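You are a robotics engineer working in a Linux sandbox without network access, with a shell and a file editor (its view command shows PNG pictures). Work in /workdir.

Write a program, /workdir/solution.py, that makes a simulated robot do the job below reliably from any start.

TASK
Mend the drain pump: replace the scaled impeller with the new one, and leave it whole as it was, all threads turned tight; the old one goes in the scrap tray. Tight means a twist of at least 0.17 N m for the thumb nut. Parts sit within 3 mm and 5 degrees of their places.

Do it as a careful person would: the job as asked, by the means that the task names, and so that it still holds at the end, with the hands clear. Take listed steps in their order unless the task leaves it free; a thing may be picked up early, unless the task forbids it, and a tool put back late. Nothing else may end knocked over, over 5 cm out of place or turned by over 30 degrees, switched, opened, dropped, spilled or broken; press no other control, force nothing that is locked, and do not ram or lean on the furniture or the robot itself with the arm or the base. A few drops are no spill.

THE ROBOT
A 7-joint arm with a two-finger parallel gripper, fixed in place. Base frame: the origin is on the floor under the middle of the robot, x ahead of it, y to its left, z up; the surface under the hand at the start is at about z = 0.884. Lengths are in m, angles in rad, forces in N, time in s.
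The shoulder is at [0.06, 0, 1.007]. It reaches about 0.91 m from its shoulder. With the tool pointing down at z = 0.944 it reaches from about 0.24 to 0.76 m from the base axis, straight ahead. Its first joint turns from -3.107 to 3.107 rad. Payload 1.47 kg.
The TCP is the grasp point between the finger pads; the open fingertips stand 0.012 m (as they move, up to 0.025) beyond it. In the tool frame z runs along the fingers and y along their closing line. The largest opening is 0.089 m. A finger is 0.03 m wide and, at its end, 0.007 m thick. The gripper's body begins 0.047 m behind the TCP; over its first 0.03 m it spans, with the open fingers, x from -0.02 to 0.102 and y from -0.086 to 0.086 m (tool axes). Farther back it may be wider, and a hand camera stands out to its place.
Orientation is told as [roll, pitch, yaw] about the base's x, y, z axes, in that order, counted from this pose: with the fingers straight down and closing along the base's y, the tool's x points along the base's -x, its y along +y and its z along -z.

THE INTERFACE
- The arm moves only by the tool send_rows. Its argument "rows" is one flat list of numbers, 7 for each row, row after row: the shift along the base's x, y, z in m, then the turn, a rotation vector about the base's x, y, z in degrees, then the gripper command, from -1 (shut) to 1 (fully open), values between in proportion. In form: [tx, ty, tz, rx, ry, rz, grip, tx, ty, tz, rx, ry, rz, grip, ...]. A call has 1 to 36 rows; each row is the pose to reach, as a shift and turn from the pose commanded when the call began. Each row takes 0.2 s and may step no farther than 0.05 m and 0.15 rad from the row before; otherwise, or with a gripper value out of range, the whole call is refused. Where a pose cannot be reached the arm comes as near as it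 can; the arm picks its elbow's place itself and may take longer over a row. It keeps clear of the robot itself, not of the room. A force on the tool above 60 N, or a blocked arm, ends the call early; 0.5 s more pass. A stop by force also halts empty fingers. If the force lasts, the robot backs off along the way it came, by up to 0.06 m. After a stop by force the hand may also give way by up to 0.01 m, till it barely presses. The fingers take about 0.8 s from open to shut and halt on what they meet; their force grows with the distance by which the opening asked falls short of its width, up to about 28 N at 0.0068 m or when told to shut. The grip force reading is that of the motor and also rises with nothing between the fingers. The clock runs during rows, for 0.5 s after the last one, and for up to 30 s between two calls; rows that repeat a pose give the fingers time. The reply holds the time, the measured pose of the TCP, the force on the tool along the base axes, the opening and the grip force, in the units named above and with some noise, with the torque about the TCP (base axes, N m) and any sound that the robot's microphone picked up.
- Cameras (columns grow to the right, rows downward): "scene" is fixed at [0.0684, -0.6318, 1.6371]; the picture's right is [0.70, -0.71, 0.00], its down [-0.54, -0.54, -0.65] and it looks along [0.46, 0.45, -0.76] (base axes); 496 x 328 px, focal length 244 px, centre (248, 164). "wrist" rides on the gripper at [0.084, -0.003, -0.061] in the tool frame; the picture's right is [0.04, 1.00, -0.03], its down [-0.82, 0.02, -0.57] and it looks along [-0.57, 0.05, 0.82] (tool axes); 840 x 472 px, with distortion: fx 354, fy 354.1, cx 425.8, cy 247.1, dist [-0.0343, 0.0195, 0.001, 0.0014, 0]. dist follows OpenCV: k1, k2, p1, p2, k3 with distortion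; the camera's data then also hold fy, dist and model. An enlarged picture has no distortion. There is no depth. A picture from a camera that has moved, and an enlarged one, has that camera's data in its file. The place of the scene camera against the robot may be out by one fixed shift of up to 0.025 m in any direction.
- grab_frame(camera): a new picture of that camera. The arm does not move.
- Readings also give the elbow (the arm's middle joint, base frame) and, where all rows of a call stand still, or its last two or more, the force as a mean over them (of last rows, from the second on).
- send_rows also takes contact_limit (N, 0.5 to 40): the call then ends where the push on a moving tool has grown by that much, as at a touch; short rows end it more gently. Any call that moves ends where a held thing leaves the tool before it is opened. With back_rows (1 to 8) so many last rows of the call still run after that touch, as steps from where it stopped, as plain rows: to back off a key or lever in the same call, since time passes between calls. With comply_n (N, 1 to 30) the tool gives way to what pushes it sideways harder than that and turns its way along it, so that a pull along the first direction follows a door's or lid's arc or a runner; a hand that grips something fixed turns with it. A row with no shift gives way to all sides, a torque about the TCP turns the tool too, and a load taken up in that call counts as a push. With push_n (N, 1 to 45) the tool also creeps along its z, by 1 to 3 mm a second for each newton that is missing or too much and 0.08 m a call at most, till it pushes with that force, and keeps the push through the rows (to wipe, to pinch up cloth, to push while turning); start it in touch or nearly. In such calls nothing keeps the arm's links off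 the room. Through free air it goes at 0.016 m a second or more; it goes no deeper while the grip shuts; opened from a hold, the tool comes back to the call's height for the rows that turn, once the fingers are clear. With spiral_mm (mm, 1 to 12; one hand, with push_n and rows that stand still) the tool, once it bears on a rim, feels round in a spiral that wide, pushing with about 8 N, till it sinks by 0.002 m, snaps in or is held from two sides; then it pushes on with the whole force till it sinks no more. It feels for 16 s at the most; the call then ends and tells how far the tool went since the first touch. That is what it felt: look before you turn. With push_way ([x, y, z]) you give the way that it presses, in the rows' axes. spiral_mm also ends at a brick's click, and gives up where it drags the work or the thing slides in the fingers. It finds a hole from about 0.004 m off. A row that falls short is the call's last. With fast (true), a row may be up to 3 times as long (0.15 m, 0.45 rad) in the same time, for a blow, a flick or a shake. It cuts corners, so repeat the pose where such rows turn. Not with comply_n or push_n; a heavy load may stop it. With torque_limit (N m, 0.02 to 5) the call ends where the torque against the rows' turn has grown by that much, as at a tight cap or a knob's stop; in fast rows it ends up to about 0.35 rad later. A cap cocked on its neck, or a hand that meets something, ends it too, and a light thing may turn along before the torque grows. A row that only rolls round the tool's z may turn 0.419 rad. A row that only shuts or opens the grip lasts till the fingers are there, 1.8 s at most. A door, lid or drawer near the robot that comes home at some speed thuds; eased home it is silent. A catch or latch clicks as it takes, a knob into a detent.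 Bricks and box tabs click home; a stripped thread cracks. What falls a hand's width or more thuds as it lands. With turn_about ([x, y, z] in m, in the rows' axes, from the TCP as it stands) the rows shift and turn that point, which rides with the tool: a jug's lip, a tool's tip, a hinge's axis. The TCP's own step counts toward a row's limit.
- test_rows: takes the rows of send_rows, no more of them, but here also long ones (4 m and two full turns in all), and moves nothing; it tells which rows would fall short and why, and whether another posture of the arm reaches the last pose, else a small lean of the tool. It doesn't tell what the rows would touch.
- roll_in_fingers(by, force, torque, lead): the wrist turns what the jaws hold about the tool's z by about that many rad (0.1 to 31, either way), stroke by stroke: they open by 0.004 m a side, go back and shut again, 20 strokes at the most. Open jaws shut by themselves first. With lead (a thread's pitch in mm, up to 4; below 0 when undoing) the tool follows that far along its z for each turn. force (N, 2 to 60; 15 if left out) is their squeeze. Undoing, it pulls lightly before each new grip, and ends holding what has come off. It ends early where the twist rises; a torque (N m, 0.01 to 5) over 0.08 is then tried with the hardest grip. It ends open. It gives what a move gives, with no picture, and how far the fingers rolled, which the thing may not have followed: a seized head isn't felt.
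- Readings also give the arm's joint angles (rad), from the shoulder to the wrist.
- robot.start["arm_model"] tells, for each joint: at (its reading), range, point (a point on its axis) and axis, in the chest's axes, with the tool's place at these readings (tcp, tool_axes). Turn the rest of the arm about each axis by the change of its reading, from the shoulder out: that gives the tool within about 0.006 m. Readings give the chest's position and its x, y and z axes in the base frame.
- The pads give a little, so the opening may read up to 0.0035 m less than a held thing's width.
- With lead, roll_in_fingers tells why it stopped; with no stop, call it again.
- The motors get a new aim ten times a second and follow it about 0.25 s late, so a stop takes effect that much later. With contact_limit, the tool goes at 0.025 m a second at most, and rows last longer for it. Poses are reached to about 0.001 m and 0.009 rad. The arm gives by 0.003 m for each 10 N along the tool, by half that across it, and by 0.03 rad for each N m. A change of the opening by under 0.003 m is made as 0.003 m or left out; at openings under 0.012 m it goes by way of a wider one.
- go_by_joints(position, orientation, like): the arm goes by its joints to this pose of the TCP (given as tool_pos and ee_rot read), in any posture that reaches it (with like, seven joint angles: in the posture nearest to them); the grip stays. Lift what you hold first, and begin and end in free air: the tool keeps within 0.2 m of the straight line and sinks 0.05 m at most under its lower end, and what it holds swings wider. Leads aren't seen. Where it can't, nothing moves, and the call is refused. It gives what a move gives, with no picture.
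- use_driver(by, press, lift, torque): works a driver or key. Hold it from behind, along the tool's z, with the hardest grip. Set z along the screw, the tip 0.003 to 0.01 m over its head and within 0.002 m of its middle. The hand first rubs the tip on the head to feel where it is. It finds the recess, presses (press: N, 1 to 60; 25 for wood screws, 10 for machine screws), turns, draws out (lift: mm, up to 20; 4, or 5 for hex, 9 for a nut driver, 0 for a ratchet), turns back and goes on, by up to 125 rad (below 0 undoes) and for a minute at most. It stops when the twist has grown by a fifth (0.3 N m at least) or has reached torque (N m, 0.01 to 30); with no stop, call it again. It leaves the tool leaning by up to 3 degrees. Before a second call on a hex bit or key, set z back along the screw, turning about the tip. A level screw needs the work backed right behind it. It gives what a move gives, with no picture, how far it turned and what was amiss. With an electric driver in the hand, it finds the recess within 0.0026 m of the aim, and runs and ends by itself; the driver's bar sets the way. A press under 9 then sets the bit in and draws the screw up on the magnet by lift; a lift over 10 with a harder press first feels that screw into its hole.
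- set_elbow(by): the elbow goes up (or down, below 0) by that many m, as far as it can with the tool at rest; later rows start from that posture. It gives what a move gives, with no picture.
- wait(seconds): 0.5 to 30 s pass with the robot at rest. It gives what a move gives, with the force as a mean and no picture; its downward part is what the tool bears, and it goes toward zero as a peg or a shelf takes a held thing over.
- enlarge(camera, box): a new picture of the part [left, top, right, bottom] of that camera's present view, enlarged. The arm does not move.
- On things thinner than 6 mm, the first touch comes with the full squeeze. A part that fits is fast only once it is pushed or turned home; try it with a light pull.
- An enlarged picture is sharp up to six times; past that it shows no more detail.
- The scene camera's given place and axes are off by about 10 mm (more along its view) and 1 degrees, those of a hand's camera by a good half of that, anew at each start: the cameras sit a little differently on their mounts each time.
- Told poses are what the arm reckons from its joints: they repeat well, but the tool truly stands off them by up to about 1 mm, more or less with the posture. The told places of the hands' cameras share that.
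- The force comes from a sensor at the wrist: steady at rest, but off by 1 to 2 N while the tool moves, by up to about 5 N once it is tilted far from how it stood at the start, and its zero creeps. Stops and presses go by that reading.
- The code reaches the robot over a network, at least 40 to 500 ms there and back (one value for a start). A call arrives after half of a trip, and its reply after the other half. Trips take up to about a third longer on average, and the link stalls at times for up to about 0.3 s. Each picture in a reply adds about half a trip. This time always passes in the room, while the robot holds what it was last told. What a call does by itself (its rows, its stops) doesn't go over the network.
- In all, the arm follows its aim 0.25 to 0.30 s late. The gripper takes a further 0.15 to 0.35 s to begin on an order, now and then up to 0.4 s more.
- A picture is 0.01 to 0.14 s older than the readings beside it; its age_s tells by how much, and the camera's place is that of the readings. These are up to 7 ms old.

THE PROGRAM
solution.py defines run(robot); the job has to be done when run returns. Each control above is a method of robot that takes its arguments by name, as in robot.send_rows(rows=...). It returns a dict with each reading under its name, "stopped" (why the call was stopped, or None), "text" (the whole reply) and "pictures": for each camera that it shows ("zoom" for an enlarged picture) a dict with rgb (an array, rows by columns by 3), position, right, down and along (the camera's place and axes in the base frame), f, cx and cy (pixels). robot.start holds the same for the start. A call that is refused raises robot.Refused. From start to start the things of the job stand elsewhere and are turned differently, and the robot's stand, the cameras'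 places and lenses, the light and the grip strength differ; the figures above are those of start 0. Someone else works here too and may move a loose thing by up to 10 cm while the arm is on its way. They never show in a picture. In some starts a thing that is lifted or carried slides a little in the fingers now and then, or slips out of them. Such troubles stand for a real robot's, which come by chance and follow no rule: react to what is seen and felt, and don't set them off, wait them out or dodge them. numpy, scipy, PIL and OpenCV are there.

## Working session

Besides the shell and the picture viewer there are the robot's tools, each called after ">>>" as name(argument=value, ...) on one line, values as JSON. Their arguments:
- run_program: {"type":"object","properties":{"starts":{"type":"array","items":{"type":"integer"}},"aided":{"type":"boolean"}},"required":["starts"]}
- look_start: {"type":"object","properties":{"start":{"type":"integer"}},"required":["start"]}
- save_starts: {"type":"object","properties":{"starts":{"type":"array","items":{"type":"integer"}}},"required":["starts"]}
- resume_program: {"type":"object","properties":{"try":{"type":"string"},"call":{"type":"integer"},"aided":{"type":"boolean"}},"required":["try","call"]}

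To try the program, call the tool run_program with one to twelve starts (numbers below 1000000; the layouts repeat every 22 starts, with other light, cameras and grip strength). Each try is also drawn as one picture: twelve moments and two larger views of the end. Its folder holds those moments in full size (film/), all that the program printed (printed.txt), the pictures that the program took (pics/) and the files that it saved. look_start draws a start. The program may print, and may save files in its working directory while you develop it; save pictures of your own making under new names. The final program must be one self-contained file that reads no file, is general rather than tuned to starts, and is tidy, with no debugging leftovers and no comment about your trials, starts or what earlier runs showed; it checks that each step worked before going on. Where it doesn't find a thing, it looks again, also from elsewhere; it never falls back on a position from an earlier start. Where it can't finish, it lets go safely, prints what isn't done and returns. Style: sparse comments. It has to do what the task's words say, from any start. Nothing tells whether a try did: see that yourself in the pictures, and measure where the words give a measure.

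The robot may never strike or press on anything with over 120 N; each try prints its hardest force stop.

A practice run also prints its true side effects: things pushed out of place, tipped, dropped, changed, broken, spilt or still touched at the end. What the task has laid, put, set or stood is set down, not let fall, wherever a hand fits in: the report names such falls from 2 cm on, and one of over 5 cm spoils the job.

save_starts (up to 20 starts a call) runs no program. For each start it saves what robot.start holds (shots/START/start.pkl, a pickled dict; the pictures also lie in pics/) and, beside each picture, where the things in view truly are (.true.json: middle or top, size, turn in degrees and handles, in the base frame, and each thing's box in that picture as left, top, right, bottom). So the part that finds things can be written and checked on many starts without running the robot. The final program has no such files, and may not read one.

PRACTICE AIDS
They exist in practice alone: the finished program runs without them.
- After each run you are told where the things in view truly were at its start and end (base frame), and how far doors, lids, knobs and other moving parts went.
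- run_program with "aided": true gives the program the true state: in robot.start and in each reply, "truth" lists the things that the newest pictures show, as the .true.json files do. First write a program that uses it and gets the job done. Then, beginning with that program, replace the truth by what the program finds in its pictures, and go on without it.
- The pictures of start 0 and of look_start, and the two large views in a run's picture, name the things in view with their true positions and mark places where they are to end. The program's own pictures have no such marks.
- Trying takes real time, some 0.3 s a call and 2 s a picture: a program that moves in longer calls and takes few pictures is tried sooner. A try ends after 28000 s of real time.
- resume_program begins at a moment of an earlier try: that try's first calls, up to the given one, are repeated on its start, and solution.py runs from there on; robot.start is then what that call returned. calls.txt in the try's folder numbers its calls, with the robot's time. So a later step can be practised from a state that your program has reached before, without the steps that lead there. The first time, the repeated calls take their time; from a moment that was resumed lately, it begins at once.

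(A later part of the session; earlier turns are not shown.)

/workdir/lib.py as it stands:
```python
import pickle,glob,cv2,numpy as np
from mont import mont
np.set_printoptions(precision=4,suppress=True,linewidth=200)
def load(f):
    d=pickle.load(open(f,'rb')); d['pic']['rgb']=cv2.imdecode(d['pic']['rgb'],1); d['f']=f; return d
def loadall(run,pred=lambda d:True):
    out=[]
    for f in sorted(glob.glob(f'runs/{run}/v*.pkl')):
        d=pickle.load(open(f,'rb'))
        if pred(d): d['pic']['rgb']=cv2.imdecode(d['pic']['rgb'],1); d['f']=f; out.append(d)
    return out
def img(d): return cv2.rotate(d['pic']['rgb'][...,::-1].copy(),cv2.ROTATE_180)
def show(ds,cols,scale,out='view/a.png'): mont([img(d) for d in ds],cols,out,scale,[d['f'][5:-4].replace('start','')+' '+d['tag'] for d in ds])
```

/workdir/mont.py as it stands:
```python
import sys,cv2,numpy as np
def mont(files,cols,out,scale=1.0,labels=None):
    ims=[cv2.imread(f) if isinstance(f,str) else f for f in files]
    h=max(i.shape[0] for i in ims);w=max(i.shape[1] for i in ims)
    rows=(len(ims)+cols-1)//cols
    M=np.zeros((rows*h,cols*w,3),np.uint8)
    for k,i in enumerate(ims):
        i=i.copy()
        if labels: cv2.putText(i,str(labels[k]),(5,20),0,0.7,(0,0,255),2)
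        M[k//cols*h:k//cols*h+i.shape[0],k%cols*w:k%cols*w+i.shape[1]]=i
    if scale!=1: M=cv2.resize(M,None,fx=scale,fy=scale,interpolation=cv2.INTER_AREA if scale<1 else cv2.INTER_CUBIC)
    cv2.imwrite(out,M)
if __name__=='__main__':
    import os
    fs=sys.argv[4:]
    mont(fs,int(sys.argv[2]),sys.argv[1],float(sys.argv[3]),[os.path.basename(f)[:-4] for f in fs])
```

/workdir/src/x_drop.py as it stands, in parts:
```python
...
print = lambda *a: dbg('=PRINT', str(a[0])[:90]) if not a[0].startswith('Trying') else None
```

```bash
cd /workdir && cat src/f_job.py; cat src/dbg.py src/x_drop.py
```

```text
NUT_GAP = 0.0315  # opening that clears a nut
STROKE = 2 * ROLL_LIMIT
PITCH = 0.0007 / (2 * np.pi)  # rise of a nut for each radian
TIGHT, TIGHT_ENOUGH = 0.28, 0.21  # N m


class Repair(Handling):
    """The steps of the job. Each can be begun anew after a mishap."""

    free_turn = 0.0  # of a nut from the tip of its stud to short of the plate, as learnt in undoing them

    def steps(self):
        bench = self.bench
        return [
            ("find the new impeller", bench.seek, bench.new),
            *((f"take off the {part.name}", self.remove, part)
              for part in (*bench.nuts, bench.plate, bench.housing, bench.cap)),
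            ("put the scaled impeller in the scrap tray", self.scrap, bench.old),
            *((f"fit the {part.name}", self.refit, part)
              for part in (bench.new, bench.cap, bench.housing, bench.plate)),
            *(("screw on the thumb nut", self.screw_on, nut) for nut in bench.nuts),
            ("turn the thumb nuts tight", self.tighten, bench.nuts),
            ("put the pump back in its place", self.put_back, bench.home)]

    def attempt(self, step, thing):
        for tries_left in reversed(range(8)):
            try:
                self.let_go()
                self.bench.survey()
                return step(thing)
            except (Trouble, self.arm.robot.Refused) as trouble:
                if not tries_left:
                    raise
                print(f"Trying again: {trouble}")

    def over_shaft(self, width):
        """Looks at the pump from over its middle, with the fingers clear of the studs."""
        bench = self.bench
        bench.travel(at_height(bench.pump.foot, bench.height(122)), self.shaft_yaw(), width=width)
        bench.check_pump()

    def shaft_yaw(self):
        return self.arm.yaw_like(bearing(self.bench.pump.axes[:, 0]), 2 * np.pi / 3, 1.05, self.bench.pump.foot)

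    def slide_pump(self, goal):
        """Slides the pump over the board by its outlet."""
        bench, arm = self.bench, self.arm
        self.over_shaft(0.04)
        pump, handle = bench.pump, np.array([-54, 0, 52]) * bench.mm
        tips, turn = pump.foot + pump.axes @ handle, bearing(pump.axes.T @ goal.axes[:, 0])
        yaw = arm.yaw_like(bearing(-pump.axes[:, 0]), 2 * np.pi, 0, tips)
        bench.travel(at_height(tips, bench.height(85)), yaw)
        if arm.lower(tips, 4, 0.005) or arm.grip(0, 2) < 0.012:
            raise Trouble("the fingers have missed the outlet")
        way = [dict(to=pump.foot + share * (goal.foot - pump.foot) + turned(UP * share * turn) @ pump.axes @ handle
                    + UP * 0.0012, yaw=yaw + share * turn, step=0.004, turn=0.05) for share in np.linspace(0, 1, 7)]
        arm.go(*way, contact_limit=12)
        arm.go(dict(to=arm.tip, hold=2))
        arm.grip(0.04)
        shift = at_height(arm.tip - way[-1]["to"], 0)
        bench.pump = goal._replace(foot=goal.foot + shift)
        self.over_shaft(0.04)

    def draw_near(self):
        """Slides the pump toward the robot if the upright hand does not reach over all its nuts."""
        bench = self.bench
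        far = max((bench.seat(nut) for nut in bench.nuts), key=lambda seat: apart(seat, SHOULDER))
        beyond = apart(far, SHOULDER) - reach(bench.height(124))
        if beyond < 0:
            return
        goal = bench.pump._replace(foot=bench.pump.foot - outward(far) * (beyond + 0.008))
        for part in bench.parts:
            if not part.seated and part is not bench.old and apart(part.fit.foot, goal.foot) < 0.115:
                bench.room = np.minimum(bench.room, bench.plan.distance(goal.foot) - 0.11)
                self.pick(part)
                self.park()
        self.slide_pump(goal)

    def put_back(self, home):
        def within(distance, angle):
            pump = self.bench.pump
            return apart(pump.foot, home.foot) < distance and abs(bearing(pump.axes.T @ home.axes[:, 0])) < angle

        for _ in range(3):
            if not within(0.002, 0.035):
                self.slide_pump(home)
        if not within(0.02, 0.2):
            raise Trouble("the pump does not slide back")

    def draw_off(self, part, rise, hardest):
        """Lifts a gripped part a little; tells whether it came without the pump, and sinks again if not."""
        arm = self.arm
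        start, goal = arm.aim, arm.tip[2] + rise
        for _ in range(4):
            arm.go(dict(to=arm.aim + UP * (goal - arm.tip[2]), step=0.001, hold=3))
            if not self.holding():
                raise Trouble(f"the fingers have slid off the {part.name}")
            if -arm.push > hardest or arm.tip[2] > goal - 0.4 * rise:
                break
        if -arm.push < part.weight:
            return True
        arm.go(dict(to=start, step=0.002, hold=2))
        arm.press(0)
        return False

    def pry_cap(self):
        """Levers up a cap that holds more than the motor weighs, with a finger resting on a stud."""
        bench, arm = self.bench, self.arm
        arm.grip(bench.cap.grip[1] + MARGIN)
        self.over_shaft(arm.width)
        yaw, pivot = self.shaft_yaw() + 0.35, at_height(bench.pump.foot, bench.height(79))

        def leaning(angle, up=0.0):
            lean = pitched(yaw, angle)
            return dict(to=pivot + UP * up + 0.007 * tool_axes(yaw, lean)[:, 2], yaw=yaw, lean=lean, hold=2)

        arm.go(leaning(0.55, 0.035), leaning(0.55, 0.02))
        arm.go(dict(leaning(0.55), step=0.003), contact_limit=3)
        arm.grip(0, 2)
        for angle in np.arange(0.57, 1.0, 0.02):
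            arm.go(leaning(angle))
            if "pop" in arm.reading["text"] or np.linalg.norm(arm.force) > 25:
                break
        arm.grip(bench.cap.grip[1] + MARGIN)
        arm.go(dict(to=arm.aim + UP * 0.03, step=0.01))

    def take_off(self, part):
        """Lifts a part off the middle of the pump."""
        bench, arm = self.bench, self.arm
        for _ in range(3):
            self.over_shaft(part.grip[1] + MARGIN)
            tips = bench.seat(part) + UP * part.grip[0]
            arm.go(dict(to=bench.seat(part) + 2 * part.shape.middle + UP * 0.008, yaw=self.shaft_yaw(), hold=2))
            arm.tare()
            self.close_on(part, tips, part.grip[1])
            tips = arm.tip
            if self.draw_off(part, 0.008, 20):
                return self.lift_clear(part, arm.tip[2] - tips[2])
            if part is not bench.cap:
                break
            self.pry_cap()
        raise Trouble(f"the {part.name} does not come off")

    def lift_clear(self, part, risen):
        bench, arm = self.bench, self.arm
        bench.note_held(part, bench.pump._replace(foot=bench.seat(part) + UP * risen))
        arm.go(dict(to=arm.aim + UP * max(part.entry + 0.003 - risen, 0), step=0.004),
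               dict(to=in_reach(arm.aim + UP * (part.entry + 0.015 - risen)), step=0.008, hold=2))
        bench.place_pump(self.inspect(0.066 if part.keyed else 0.045))

    def over_nut(self, nut, yaw):
        """Looks at the pump from over a nut. Gives the place of the tips for spinning it, just over the inlet."""
        bench = self.bench
        bench.travel(at_height(bench.seat(nut), bench.height(122)), yaw, width=NUT_GAP)
        bench.check_pump()
        return at_height(bench.seat(nut), bench.height(104) + 0.0016)

    def wrench(self, nut, way, enough, force=0):
        """Turns a nut in small steps, pressing the pump onto the board once it resists. Gives the twists felt."""
        bench, arm = self.bench, self.arm
        yaw = arm.yaw_like(bearing(bench.seat(nut) - bench.pump.foot), np.pi, 0, bench.seat(nut)) - way * 0.45
        tips = at_height(self.over_nut(nut, yaw), bench.height(101.5))
        arm.go(dict(to=tips + UP * 0.014, hold=2))
        arm.tare()
        self.close_on(nut, tips, nut.grip[1])
        arm.press(force)
        twists, turn, strained = [], 0.0, 0.0
        while turn < 0.88 and strained < 0.36 and not enough(twists):
            if not force and max(twists, default=0) > 0.07:
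                force = 14
                arm.press(force)
            step = 0.05 if max(twists[-3:], default=1) > 0.15 else 0.1 if force else 0.14
            arm.go(dict(yaw=arm.yaw + way * step))
            twists.append(-way * arm.twist)
            turn, strained = turn + step, strained + step * (twists[-1] > 0.17)
        arm.press(0)
        arm.grip(NUT_GAP)
        return twists

    def spin(self, nut, tips, turn):
        """One long stroke on a free-running nut; gives how far it went."""
        arm, way = self.arm, np.sign(turn)
        yaw = arm.yaw_for(way * ROLL_LIMIT, tips)
        arm.go(dict(width=NUT_GAP, hold=1), dict(to=tips), dict(yaw=yaw), fast=True)
        arm.tare()
        self.gripped = nut.grip[1]
        arm.grip(0)
        if not self.holding():
            raise Trouble("the fingers have missed the thumb nut")
        arm.go(dict(to=tips + UP * turn * 0.0001, yaw=yaw + turn), fast=True, torque_limit=0.13)
        return abs(arm.yaw - yaw)

    def unscrew(self, nut):
        def loose(twists):
            return len(twists) >= 4 and max(twists[-4:]) < 0.1

        self.draw_near()
        if not any(loose(self.wrench(nut, 1, loose)) for _ in range(8)):
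            raise Trouble("the thumb nut does not come loose")
        tips = at_height(self.bench.seat(nut), self.bench.height(104) + 0.0016)
        undone = 0.0
        for stroke in range(18):
            made = self.spin(nut, tips, STROKE)
            undone += made
            if made < STROKE - 0.1:
                self.arm.grip(NUT_GAP)
                tips = self.over_nut(nut, self.arm.yaw)
            elif stroke >= 2:
                if self.draw_off(nut, 0.003, nut.weight):
                    return self.lift_clear(nut, 0.003 + PITCH * max(undone, self.free_turn))
                self.free_turn = max(self.free_turn, undone - 0.8)
        raise Trouble("the thumb nut does not come off")

    def take(self, part):
        if not part.seated:
            self.pick(part)
        elif part in self.bench.nuts:
            self.unscrew(part)
        else:
            self.take_off(part)

    def remove(self, part):
        self.take(part)
        self.park()
        if part.lost:
            self.bench.seek(part)

    def scrap(self, part):
        bench, arm = self.bench, self.arm
        if bench.tray is None and not any(bench.place_tray(view) for view in bench.views()):
            raise Trouble("the scrap tray is not to be seen")
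        self.take(part)
        middle = bench.tray.mean(0)
        yaw = max((arm.yaw_for(roll, middle) for roll in (-2.5, 2.5)),
                  key=lambda yaw: heading(yaw) @ (bench.pump.foot - middle))
        bench.travel(at_height(middle, bench.safe_height()), yaw)
        if not bench.place_tray(arm.look()):
            bench.tray = None
            raise Trouble("the scrap tray is not where it was")
        middle = at_height(bench.tray.mean(0), bench.board + 0.004)
        place = middle - 0.008 * outward(middle)
        self.set_down(place, yaw, lean_to_reach(place + UP * 0.04))
        bench.travel(at_height(middle, bench.safe_height()), yaw)
        bench.place_tray(arm.look())
        if part.lost:
            bench.seek(part)
        if apart(part.middle(part.fit), bench.tray.mean(0)) > 0.045:
            raise Trouble("the scaled impeller lies beside the tray")

    def line_up(self, goal):
        """Brings the foot of the held part to this point, and turns a keyed one like the motor."""
        bench, arm, part = self.bench, self.arm, self.bench.held
        for gain in (1.0, 0.8, 0.6, 0.6):
            fit = bench.pose(part)
            turn = bearing(fit.axes.T @ bench.pump.axes[:, 0]) * part.keyed
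            if gain < 1 and apart(goal, fit.foot) < 0.0004 and abs(turn) < 0.01:
                break
            arm.go(dict(to=arm.aim + gain * (goal - fit.foot), yaw=arm.yaw + gain * turn, step=0.006, hold=2))

    def insert(self, part, play):
        """Fetches a part and slips it over its pin, till it is within the play of its seat."""
        bench, arm = self.bench, self.arm
        self.fetch(part)
        seat = bench.seat(part)
        yaw = arm.yaw_for(-ROLL_LIMIT, seat) if part in bench.nuts else self.shaft_yaw()
        if part.keyed:
            turn = bearing(bench.pose(part).axes.T @ bench.pump.axes[:, 0])
            yaw = arm.yaw_like(arm.yaw + turn, 2 * np.pi, 0, seat)
        bench.travel(seat + UP * (part.entry + 0.012 + bench.hold.foot[2]), yaw)
        for nudge in ((0, 0), (0, 0), (1, 0), (-1, 0), (0, 1), (0, -1)):
            sight = self.inspect(0.066 if part.keyed else 0.042)
            if not self.square():
                raise Trouble(f"the {part.name} has shifted in the fingers")
            if not bench.place_pump(sight):
                self.park()
                self.over_shaft(0.06)
                raise Trouble("the pump was not where it had been")
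            seat = bench.seat(part)
            self.line_up(seat + UP * (part.entry + 0.002) + arm.axes[:, :2] @ nudge * 0.0011)
            arm.tare()
            home = arm.aim + UP * (seat - bench.pose(part).foot)[2]
            arm.lower(home - UP * 0.002, 4 if part.keyed else 2)
            self.require_hold()
            if bench.pose(part).foot[2] - seat[2] < play:
                return
            arm.go(dict(to=in_reach(home + UP * (part.entry + 0.008)), step=0.004, hold=2))
        raise Trouble(f"the {part.name} does not go on")

    def snap_home(self, cap):
        """Presses on the cap with shut fingers, ever harder, till it is heard or felt to snap in."""
        arm, top = self.arm, self.bench.seat(cap) + 2 * cap.shape.middle
        arm.grip(0.003)
        arm.go(dict(to=top + UP * 0.01, hold=2))
        arm.tare()
        if not arm.lower(top - UP * 0.004):
            raise Trouble("the shaft cap is not on its shaft")
        heights = []
        for force in (10, 17, 24, 31, 38, 44, 49):
            arm.press(force)
            heights.append(arm.tip[2])
            snapped = "snap" in arm.heard or (heights[0] - heights[-1] > 0.0012 and heights[-1] < top[2] + 0.0004)
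            if snapped:
                break
        arm.press(0)
        arm.go(dict(to=top + UP * 0.01), dict(to=top + UP * 0.025, width=0.04, hold=2))
        if not snapped:
            raise Trouble("the shaft cap does not snap in")

    def refit(self, part):
        bench, arm = self.bench, self.arm
        if part.seated:
            self.remove(part)
        arm.heard = ""
        self.insert(part, 0.0055)
        arm.press(part.push)
        arm.go(dict(hold=3))
        proud = bench.pose(part).foot[2] - bench.seat(part)[2]
        self.release()
        part.seated, part.lost = True, False
        if part is bench.cap:
            self.snap_home(part)
        elif proud > 0.002:
            raise Trouble(f"the {part.name} is not home")
        sight = bench.sight(part.middle(bench.pose(part)), 0.055)
        bench.place_pump(sight)
        start = sight.search(part.shape, grid(bench.seat(part), 0.006, 0.001), bench.pump.axes)
        fit = refine([sight], part.shape, start, LEVEL)
        if fit.score < 0.24 or apart(fit.foot, bench.seat(part)) > 0.0016:
            raise Trouble(f"the {part.name} does not sit right")

    def start_nut(self, nut):
        """Sets a nut on its stud and gives it the first stroke, round its own axis."""
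        bench, arm = self.bench, self.arm
        self.insert(nut, max(0.003 + PITCH * self.free_turn, 0.0062))
        axis = at_height(bench.pose(nut).foot, max(arm.aim[2], bench.height(104) + 0.0012))
        offset, yaw = at_height(arm.tip - axis, 0), arm.yaw
        arm.go(*(dict(to=axis + turned(UP * turn) @ offset, yaw=yaw + turn) for turn in np.linspace(0, -STROKE, 8)),
               fast=True, torque_limit=0.13)
        self.require_hold()
        bench.note_released()
        nut.seated, nut.lost, nut.wound = True, False, yaw - arm.yaw
        arm.grip(NUT_GAP)

    def screw_on(self, nut):
        """Runs a nut down to just over the plate, which one nut alone would tilt."""
        self.draw_near()
        if not nut.seated:
            self.start_nut(nut)
        tips, stops = self.over_nut(nut, self.arm.yaw), 0
        while nut.wound < self.free_turn - 0.5 and stops < (5 if nut.wound < self.free_turn - 3 else 1):
            wanted = min(STROKE, self.free_turn - nut.wound)
            made = self.spin(nut, tips, -wanted)
            nut.wound += made
            if 2.5 * STROKE < nut.wound < 3.6 * STROKE and self.draw_off(nut, 0.003, nut.weight):
                self.lift_clear(nut, 0.003 + PITCH * self.free_turn)
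                raise Trouble("the thumb nut has not taken the thread")
            if made < wanted - 0.1:
                self.arm.grip(NUT_GAP)
                tips, stops = self.over_nut(nut, self.arm.yaw), stops + 1
        self.arm.grip(NUT_GAP)
        if nut.wound < 0.6 * self.free_turn:
            self.remove(nut)
            raise Trouble("the thumb nut binds on its thread")

    def tighten(self, nuts):
        """Goes round the nuts, a stroke on each, till all prove tight in one lap."""
        peaks = {nut: [0.0] for nut in nuts}

        def tight(twists):
            return sum(twist > TIGHT for twist in twists) >= 2 or max(twists, default=0) > TIGHT + 0.05

        def gets_tight(nut):
            twists = self.wrench(nut, -1, tight, 17 * (max(peaks[nut]) > 0.07))
            peaks[nut].append(max(twists))
            return tight(twists) or min(peaks[nut][-3:]) > TIGHT_ENOUGH

        slack = nuts
        for _ in range(36):
            whole_lap = len(slack) == len(nuts)
            slack = [nut for nut in slack if not gets_tight(nut)]
            if whole_lap and not slack and all(seen[-2] > TIGHT_ENOUGH for seen in peaks.values()):
                return self.over_shaft(0.06)
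            slack = slack or nuts
        raise Trouble("the thumb nuts do not get tight")


def run(robot):
    repair, left = None, [("find the pump and replace its impeller",)]
    try:
        repair = Repair(Bench(Arm(robot)))
        left = repair.steps()
        while left:
            repair.attempt(*left[0][1:])
            left.pop(0)
        print("The pump is mended.")
    except (Trouble, robot.Refused) as trouble:
        print(f"Giving up: {trouble}. Not done: {'; '.join(step[0] for step in left)}.")
    for _ in range(3 if repair else 0):
        try:
            repair.let_go()
            return repair.bench.withdraw()
        except (Trouble, robot.Refused) as trouble:
            print(f"The hand is not clear yet: {trouble}")


import pickle as _pk, time as _tm, sys as _sys, traceback as _tb
np.set_printoptions(precision=4, suppress=True, linewidth=200)
_log = open('log.txt', 'w', buffering=1)
def dbg(*a, _p=print): _p(*a, file=_log)
def _f(fit): return '%.2f [%.1f %.1f %.1f] y%.1f t%.1f' % (fit.score, *fit.foot * 1e3, np.degrees(bearing(fit.axes[:, 0])), np.degrees(tilt_of(fit.axes[:, 2])))
def _state(b):
    if b is None or not hasattr(b, 'home'): return None
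    return dict(mm=b.mm, board=b.board, pump=tuple(b.pump), home=tuple(b.home), tray=b.tray, held=b.parts.index(b.held) if b.held else None, hold=b.hold and tuple(b.hold), parts=[(p.seated, p.lost, p.fit and tuple(p.fit)) for p in b.parts])
class Spy:
    def __init__(s, r):
        s.r = r; s.start = r.start; s.Refused = r.Refused; s.n = 0; s.truth = r.start.get('truth'); s.arm = None; s.bench = None
    def __getattr__(s, name):
        def call(**kw):
            f = _sys._getframe(1); names = []
            while f and f.f_code.co_name not in ('run', 'attempt'):
                me = f.f_locals.get('self')
                if isinstance(me, Bench): s.bench = me
                if isinstance(me, Arm): s.arm = me
                if f.f_code.co_name not in ('go', '_send', '_send1', 'look', 'look_at', 'sight', 'wrapped') and not f.f_code.co_name.startswith('<'): names.append(f.f_code.co_name)
                f = f.f_back
            try: r = getattr(s.r, name)(**kw)
            except s.Refused as e:
                dbg('REFUSED', name, e); raise
            s.n += 1; who = '<'.join(names[:2])
            if r.get('pictures'):
                s.truth = r.get('truth'); pic = list(r['pictures'].values())[0]
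                small = dict(pic, rgb=cv2.imencode('.png', pic['rgb'])[1])
                _pk.dump(dict(pic=small, truth=s.truth, tag=who, tip=s.arm.tip, axes=s.arm.axes, corr=s.arm.correction, opening=s.arm.opening, reading={k: v for k, v in s.arm.reading.items() if k not in ('pictures', 'truth')}, info=_state(s.bench)), open('v%04d.pkl' % s.n, 'wb'))
                dbg('#%d' % s.n, name, who)
            else:
                o = {k: v for k, v in kw.items() if k not in ('rows', 'like', 'position', 'orientation')}
                extra = [l[:110] for l in r['text'].split('\n') if not l.startswith(('t:', 'tool_pos', 'ee_rot', 'wrist_f', 'mean f', 'ft_t', 'opening', 'grip_f', 'joint', 'elbow', 'chest'))]
                dbg('#%d t%.0f' % (s.n, r['t']), who, '' if name == 'send_rows' else name, o or '', 'p %.1f %.1f %.1f' % tuple(np.array(r['tool_pos']) * 1e3 - [0, 0, 24.4]), 'r %.3f %.3f %.2f' % tuple(r['ee_rot']),
                    ('M' if 'mean force' in r else 'F') + ' %.1f %.1f %.1f' % tuple(r.get('mean force', r['wrist_force'])), 'Tz %.2f' % r['ft_torque'][2], 'o %.1f g%.0f' % (r['opening'] * 1e3, r['grip_force']), 'q %.1f %.2f' % (r['joint angles'][2], r['joint angles'][6]), *extra)
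            return r
        return call
    def tr(s, *names):
        dbg('   TRUTH', *['%s %s y%d t%d;' % (t['name'], t['centre'], t['yaw'], t['tilt']) for t in s.truth or [] if t['name'] in names])
def _wrap(cls, name, after=None, before=None):
    plain = getattr(cls, name)
    def wrapped(self, *a, **k):
        if before: before(self, *a)
        out = plain(self, *a, **k)
        if after: after(self, out, *a)
        return out
    wrapped.__name__ = name; setattr(cls, name, wrapped)
_wrap(Trouble, '__init__', lambda s, o, m: dbg('=TROUBLE', m))
_wrap(Bench, '__init__', lambda s, o, a: dbg('=BENCH', round(s.mm * 1e3, 4), round(s.board, 4), a.correction, _f(s.pump)))
_wrap(Bench, 'place_pump', lambda s, o, *a: dbg('=PUMP', o, _f(s.pump._replace(foot=s.pump.foot - s.home.foot, axes=s.home.axes.T @ s.pump.axes))))
_wrap(Bench, 'confirm', lambda s, o, p, *a: dbg('=CONFIRM', p.name[:9], o, _f(p.fit), 'floor %.1f' % ((p.fit.foot[2] - s.board) * 1e3)))
_wrap(Bench, 'glimpse', lambda s, o, p, *a: dbg('=GLIMPSE', p.name[:9], _f(o[1][0])))
def _true(b, p, fit):
    T = [t for t in b.arm.robot.truth or [] if t['name'] == p.name]
    if not T: return 'no truth'
    t = min(T, key=lambda t: np.linalg.norm(t['centre'] - p.middle(fit)))
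    return 'true d[%d %d %d] t%d' % (*np.round((t['centre'] - p.middle(fit)) * 1e3), t['tilt'])
_wrap(Bench, 'cross_check', lambda s, o, p, *a: dbg('=CROSS', p.name[:9], _f(o), 'at [%d %d %d]' % tuple(1e3 * s.pump.axes.T @ (p.middle(o) - s.pump.foot)), _true(s, p, o)))
_wrap(Bench, 'place_tray', lambda s, o, *a: o or dbg('=TRAY missed'))
_wrap(Handling, 'inspect', lambda s, o, *a: dbg('=HOLD', s.bench.held.name[:9], _f(s.bench.hold)))
_wrap(Handling, 'choose_grasp', lambda s, o, p: dbg('=GRASP', o.offset, 'roll %.2f' % (s.arm.yaw_for(0, p.fit.foot) - o.yaw), o.lean, round(float(o.width), 4)))
_wrap(Handling, 'release', None, lambda s: dbg('=RELEASE', s.bench.held.name[:9], 'from seat', ((s.bench.pose(s.bench.held).foot - s.bench.seat(s.bench.held)) * 1e3).round(1), 'push %.1f' % s.arm.push))
_wrap(Repair, 'insert', lambda s, o, p, *a: dbg('=INSERTED', p.name[:9], ((s.bench.pose(p).foot - s.bench.seat(p)) * 1e3).round(1)))
_wrap(Repair, 'line_up', lambda s, o, g: dbg('=LINED', ((s.bench.pose(s.bench.held).foot - g) * 1e3).round(1)))
_wrap(Repair, 'wrench', lambda s, o, n, way, *a: dbg('=WRENCH', s.bench.nuts.index(n), way, *['%d' % round(t * 100) for t in o]))
_wrap(Repair, 'attempt', None, lambda s, step, thing: dbg('=STEP', step.__name__, getattr(thing, 'name', '')))
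_run = run
def run(robot):
    try: _run(Spy(robot))
    except Exception: dbg('=CRASH', _tb.format_exc()); print('CRASH')
_wrap(Repair, 'snap_home', lambda s, o, c: dbg('=SNAP', repr(s.arm.heard[:40]), 'top %.1f' % (1e3 * (s.bench.seat(c) + 2 * c.shape.middle)[2])))
_wrap(Repair, 'screw_on', lambda s, o, n: dbg('=WOUND %.1f' % n.wound))

_T = dict(left=None, rng=None)
_attempt, _send0, _steps = Repair.attempt, Arm._send, Repair.steps
def _attempt1(self, step, thing):
    rng = _T['rng'] = _T['rng'] or np.random.default_rng(int(self.bench.board * 1e7) + SEED)
    _T.update(rep=self, left=None)
    if isinstance(thing, Part) and step.__name__ != 'seek' and rng.random() < CHANCE:
        _T['left'] = rng.uniform(0.008, 0.03) if rng.random() < 0.35 else rng.uniform(0.03, 0.3)
    return _attempt(self, step, thing)
def _send1(self, steps, options):
    rep = _T.get('rep')
    if _T['left'] is not None and rep.bench.held and 'contact_limit' not in options and 'torque_limit' not in options:
        here = self.aim
        for k, (pose, width) in enumerate(steps):
            _T['left'] -= np.linalg.norm(pose[:3] - here); here = pose[:3]
            if _T['left'] < 0 and k < 26:
                _T['left'] = None; b = rep.bench
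                dbg('=DROP', b.held.name, 'at [%d %d %d]' % tuple(1e3 * b.pump.axes.T @ (here - b.pump.foot)))
                steps = (steps + [steps[-1]] * 9)[:k + 9]
                _send0(self, [(p, rep.gripped + 0.008 if k <= i < k + 3 else w) for i, (p, w) in enumerate(steps)], options)
                return False
    return _send0(self, steps, options)
def _screw(self, nut):
    self.draw_near()
    if not nut.seated: self.start_nut(nut)
Repair.attempt, Arm._send = _attempt1, _send1
SEED, CHANCE, SHORT = 1, 0.45, True
if SHORT: Repair.screw_on, Repair.steps = _screw, lambda self: _steps(self)[:-2]
print = lambda *a: dbg('=PRINT', str(a[0])[:90]) if not a[0].startswith('Trying') else None
```

```bash
cd /workdir && ls; ls shots | tr '\n' ' '; cat vt.py; cat ev.sh lg.sh; cat p.py; nproc
```

```text
__pycache__
base.py
build.sh
cal7.pkl
core.py
ev.sh
fuzz.py
fuzz2.py
lg.sh
lib.py
log.txt
mont.py
p.py
p1.py
pics
runs
shots
solution.py
src
src_015
start0
t_cal.py
t_cap.py
t_dim.py
t_free.py
t_h.py
t_lay.py
t_leads.py
t_nut.py
t_room.py
t_v.py
t_w.py
t_x.py
tab.py
view
vt.py
0 1 10 11 12 13 14 15 16 17 18 19 2 20 21 23 25 28 3 32 37 4 42 5 50 6 64 7 8 9 from core import *
from lib import *
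import sys,time
def draw(v,sh,foot,axes,im=None,col=(255,0,255)):
    im=v.rgb[...,::-1].copy() if im is None else im
    e=foot+sh.outline(axes.T@(v.eye-foot),0.0012)@axes.T
    for p in v.pixels(e.mean(1)): cv2.circle(im,tuple(int(x) for x in np.round(p*16)),20,col,-1,cv2.LINE_AA,4)
    return im
def outline_mask(im,m):
    cv2.drawContours(im,cv2.findContours(m,cv2.RETR_LIST,cv2.CHAIN_APPROX_NONE)[0],-1,(255,255,0),1); return im
def fingers_(tip,axes,o):
    return [tip+np.array([(x,side*(o/2+y*(0.007+0.3*h)),-h-1.57*o*o) for x in (-.015,.015) for y in (0,1) for h in (0,0.06)])@axes.T for side in (-1,1)]
def bench_of(d):
    i=d['info'];b=Bench.__new__(Bench); b.mm=i['mm']; b.board=i['board']; b.motor,b.base,b.parts=model(b.mm); *b.nuts,b.plate,b.housing,b.cap,b.old,b.new=b.parts
    b.pump=Fit(*i['pump']); b.home=Fit(*i['home']); b.tray=i['tray']; b.held=None if i['held'] is None else b.parts[i['held']]; b.hold=i['hold'] and Fit(*i['hold'])
    P=i["parts"]; P=P if len(P)==8 else P[:4]+P[3:]
    for p,(s,l,f) in zip(b.parts,P): p.seated,p.lost,p.fit=s,l,f and Fit(*f)
    a=b.arm=Arm.__new__(Arm); a.reading=d['reading']; a.correction=d['corr']; a.pose=a._felt(0.0)
    return b
def pic(run,n): return load('runs/%s/v%04d.pkl'%(run,n))
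def sight_of(d,p): return Sight(View(d['pic'],d['corr']),p,bench_of(d).arm.fingers)
#!/bin/bash
# ev.sh run [from to] [pattern]: event lines with call numbers
awk -v a=${2:-0} -v b=${3:-99999} '/^#/{n=substr($1,2)+0} /^=|^REF/&&n>=a&&n<=b{print n, substr($0,2)}' runs/$1/log.txt | grep -E "${4:-.}" | sed 's/  */ /g' | cut -c1-${W:-130}
#!/bin/bash
# lg.sh run from to [exclude]
awk -v a=$2 -v b=$3 '/^#/{n=substr($1,2)+0} n>=a&&n<=b' runs/$1/log.txt | grep -v "enlarge\|grab_fr\|${4:-zzzz}" | sed "s/<[a-z_]*//; s/ cycle / /; s/{'fast': True}/f/; s/'contact_limit': /cl/; s/'torque_limit': /tl/; s/'push_n': /push/; s/ r [-0-9.]* [-0-9.]* / y/; s/ q [-0-9.]* [-0-9.]*//; s/stopped in row \([0-9]*\): the \(force\|torque\|twist\).*/STOP\1/; s/  */ /g" | cut -c1-${W:-150}
def sub(f,a,b,n=1):
    s=open('src/'+f).read(); assert s.count(a)==n,(f,a,s.count(a)); open('src/'+f,'w').write(s.replace(a,b))
def between(f,a,z,b):
    s=open('src/'+f).read(); i=s.index(a); j=s.index(z,i+1) if z else len(s); open('src/'+f,'w').write(s[:i]+b+s[j:])
2
```

>>> save_starts(starts=[100,101,102,103,104,105,106,107,108,109,110,111,112,113,114,115,116,117,118,51])

```text
shots/100: start.pkl, pics/000_scene.true.json, pics/000_wrist.true.json
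shots/101: start.pkl, pics/000_scene.true.json, pics/000_wrist.true.json
shots/102: start.pkl, pics/000_scene.true.json, pics/000_wrist.true.json
shots/103: start.pkl, pics/000_scene.true.json, pics/000_wrist.true.json
shots/104: start.pkl, pics/000_scene.true.json, pics/000_wrist.true.json
shots/105: start.pkl, pics/000_scene.true.json, pics/000_wrist.true.json
shots/106: start.pkl, pics/000_scene.true.json, pics/000_wrist.true.json
shots/107: start.pkl, pics/000_scene.true.json, pics/000_wrist.true.json
shots/108: start.pkl, pics/000_scene.true.json, pics/000_wrist.true.json
shots/109: start.pkl, pics/000_scene.true.json, pics/000_wrist.true.json
shots/110: start.pkl, pics/000_scene.true.json, pics/000_wrist.true.json
shots/111: start.pkl, pics/000_scene.true.json, pics/000_wrist.true.json
shots/112: start.pkl, pics/000_scene.true.json, pics/000_wrist.true.json
shots/113: start.pkl, pics/000_scene.true.json, pics/000_wrist.true.json
shots/114: start.pkl, pics/000_scene.true.json, pics/000_wrist.true.json
shots/115: start.pkl, pics/000_scene.true.json, pics/000_wrist.true.json
shots/116: start.pkl, pics/000_scene.true.json, pics/000_wrist.true.json
shots/117: start.pkl, pics/000_scene.true.json, pics/000_wrist.true.json
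shots/118: start.pkl, pics/000_scene.true.json, pics/000_wrist.true.json
shots/51: start.pkl, pics/000_scene.true.json, pics/000_wrist.true.json
```

```bash
cd /workdir && cat lib.py; cat > t_wb.py <<'E'
from vt import *
import pickle,os
S=sorted(int(s) for s in os.listdir('shots'))
def white(rgb):
    p=rgb[::3,::3].reshape(-1,3).astype(np.float32)
    l=p.mean(1); return np.median(p[l>=np.percentile(l,60)],0)
ims=[]
for s in S:
    d=pickle.load(open(f'shots/{s}/start.pkl','rb'))
    w=white(np.asarray(d['pictures']['wrist']['rgb'])); c=white(np.asarray(d['pictures']['scene']['rgb']))
    if np.ptp(w)/w.max()>0.2 or np.ptp(c)/c.max()>0.2:
        print(s,w,c)
    if s>=100 or s==51:
        im=cv2.resize(np.asarray(d['pictures']['wrist']['rgb'])[...,::-1],(336,189),interpolation=cv2.INTER_AREA).copy(); cv2.putText(im,str(s),(3,15),0,0.5,(0,0,255),2); ims.append(im)
cv2.imwrite('view/a.png',np.vstack([np.hstack(ims[i:i+4]) for i in range(0,20,4)]))
E
python t_wb.py
```

```text
import pickle,glob,cv2,numpy as np
from mont import mont
np.set_printoptions(precision=4,suppress=True,linewidth=200)
def load(f):
    d=pickle.load(open(f,'rb')); d['pic']['rgb']=cv2.imdecode(d['pic']['rgb'],1); d['f']=f; return d
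def loadall(run,pred=lambda d:True):
    out=[]
    for f in sorted(glob.glob(f'runs/{run}/v*.pkl')):
        d=pickle.load(open(f,'rb'))
        if pred(d): d['pic']['rgb']=cv2.imdecode(d['pic']['rgb'],1); d['f']=f; out.append(d)
    return out
def img(d): return cv2.rotate(d['pic']['rgb'][...,::-1].copy(),cv2.ROTATE_180)
def show(ds,cols,scale,out='view/a.png'): mont([img(d) for d in ds],cols,out,scale,[d['f'][5:-4].replace('start','')+' '+d['tag'] for d in ds])
51 [119. 230. 255.] [193. 184. 175.]
103 [232. 211. 175.] [195. 191. 191.]
104 [236. 207. 184.] [220. 236. 237.]
```

View /workdir/view/a.png

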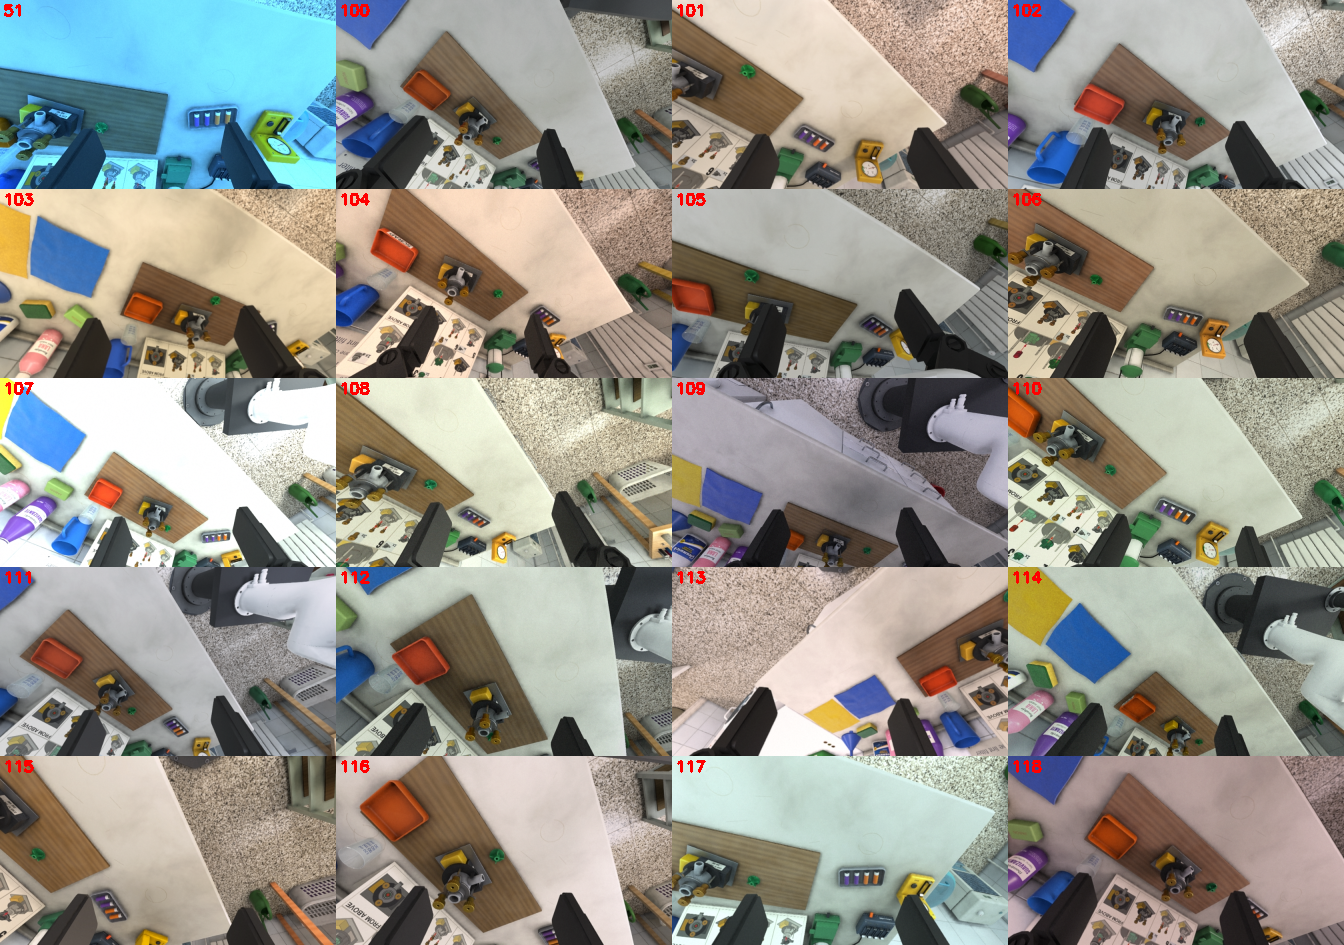

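```bash
cd /workdir && ls runs | tail -30 | tr '\n' ' '; cat > t_wb2.py <<'E'
from vt import *
import glob
def white(rgb):
    p=rgb[::3,::3].reshape(-1,3).astype(np.float32)
    p=p[p.max(1)<250]
    l=p.min(1); return np.median(p[l>=np.percentile(l,80)],0)
r=[x[5:] for x in glob.glob('runs/016*51')][0]
ds=loadall(r); ims=[]
for d in ds[:6]:
    w=white(d['pic']['rgb']); print(d['f'],d['tag'],w,w/w[1])
    ims+= [img(d), np.clip(img(d)*(w.mean()/w)[::-1],0,255).astype(np.uint8)]
mont(ims[:6],2,'view/a.png',0.8)
E
python t_wb2.py
```

```text
011_start10 012_start10 013_start10 013_start14 013_start17 013_start6 014_start39 014_start44 014_start45 014_start46 014_start47 014_start48 014_start49 014_start72 015_start39 015_start44 015_start45 015_start46 015_start47 015_start48 015_start49 015_start72 016_start51 016_start52 016_start53 016_start55 016_start56 016_start57 016_start59 016_start60 runs/016_start51/v0002.pkl find_pump<__init__ [ 86. 168. 217.] [0.5119 1.     1.2917]
runs/016_start51/v0005.pkl find_pump<__init__ [ 81. 158. 202.] [0.5127 1.     1.2785]
runs/016_start51/v0008.pkl find_pump<__init__ [ 86. 170. 229.] [0.5059 1.     1.3471]
runs/016_start51/v0011.pkl find_pump<__init__ [150. 234. 219.] [0.641  1.     0.9359]
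```

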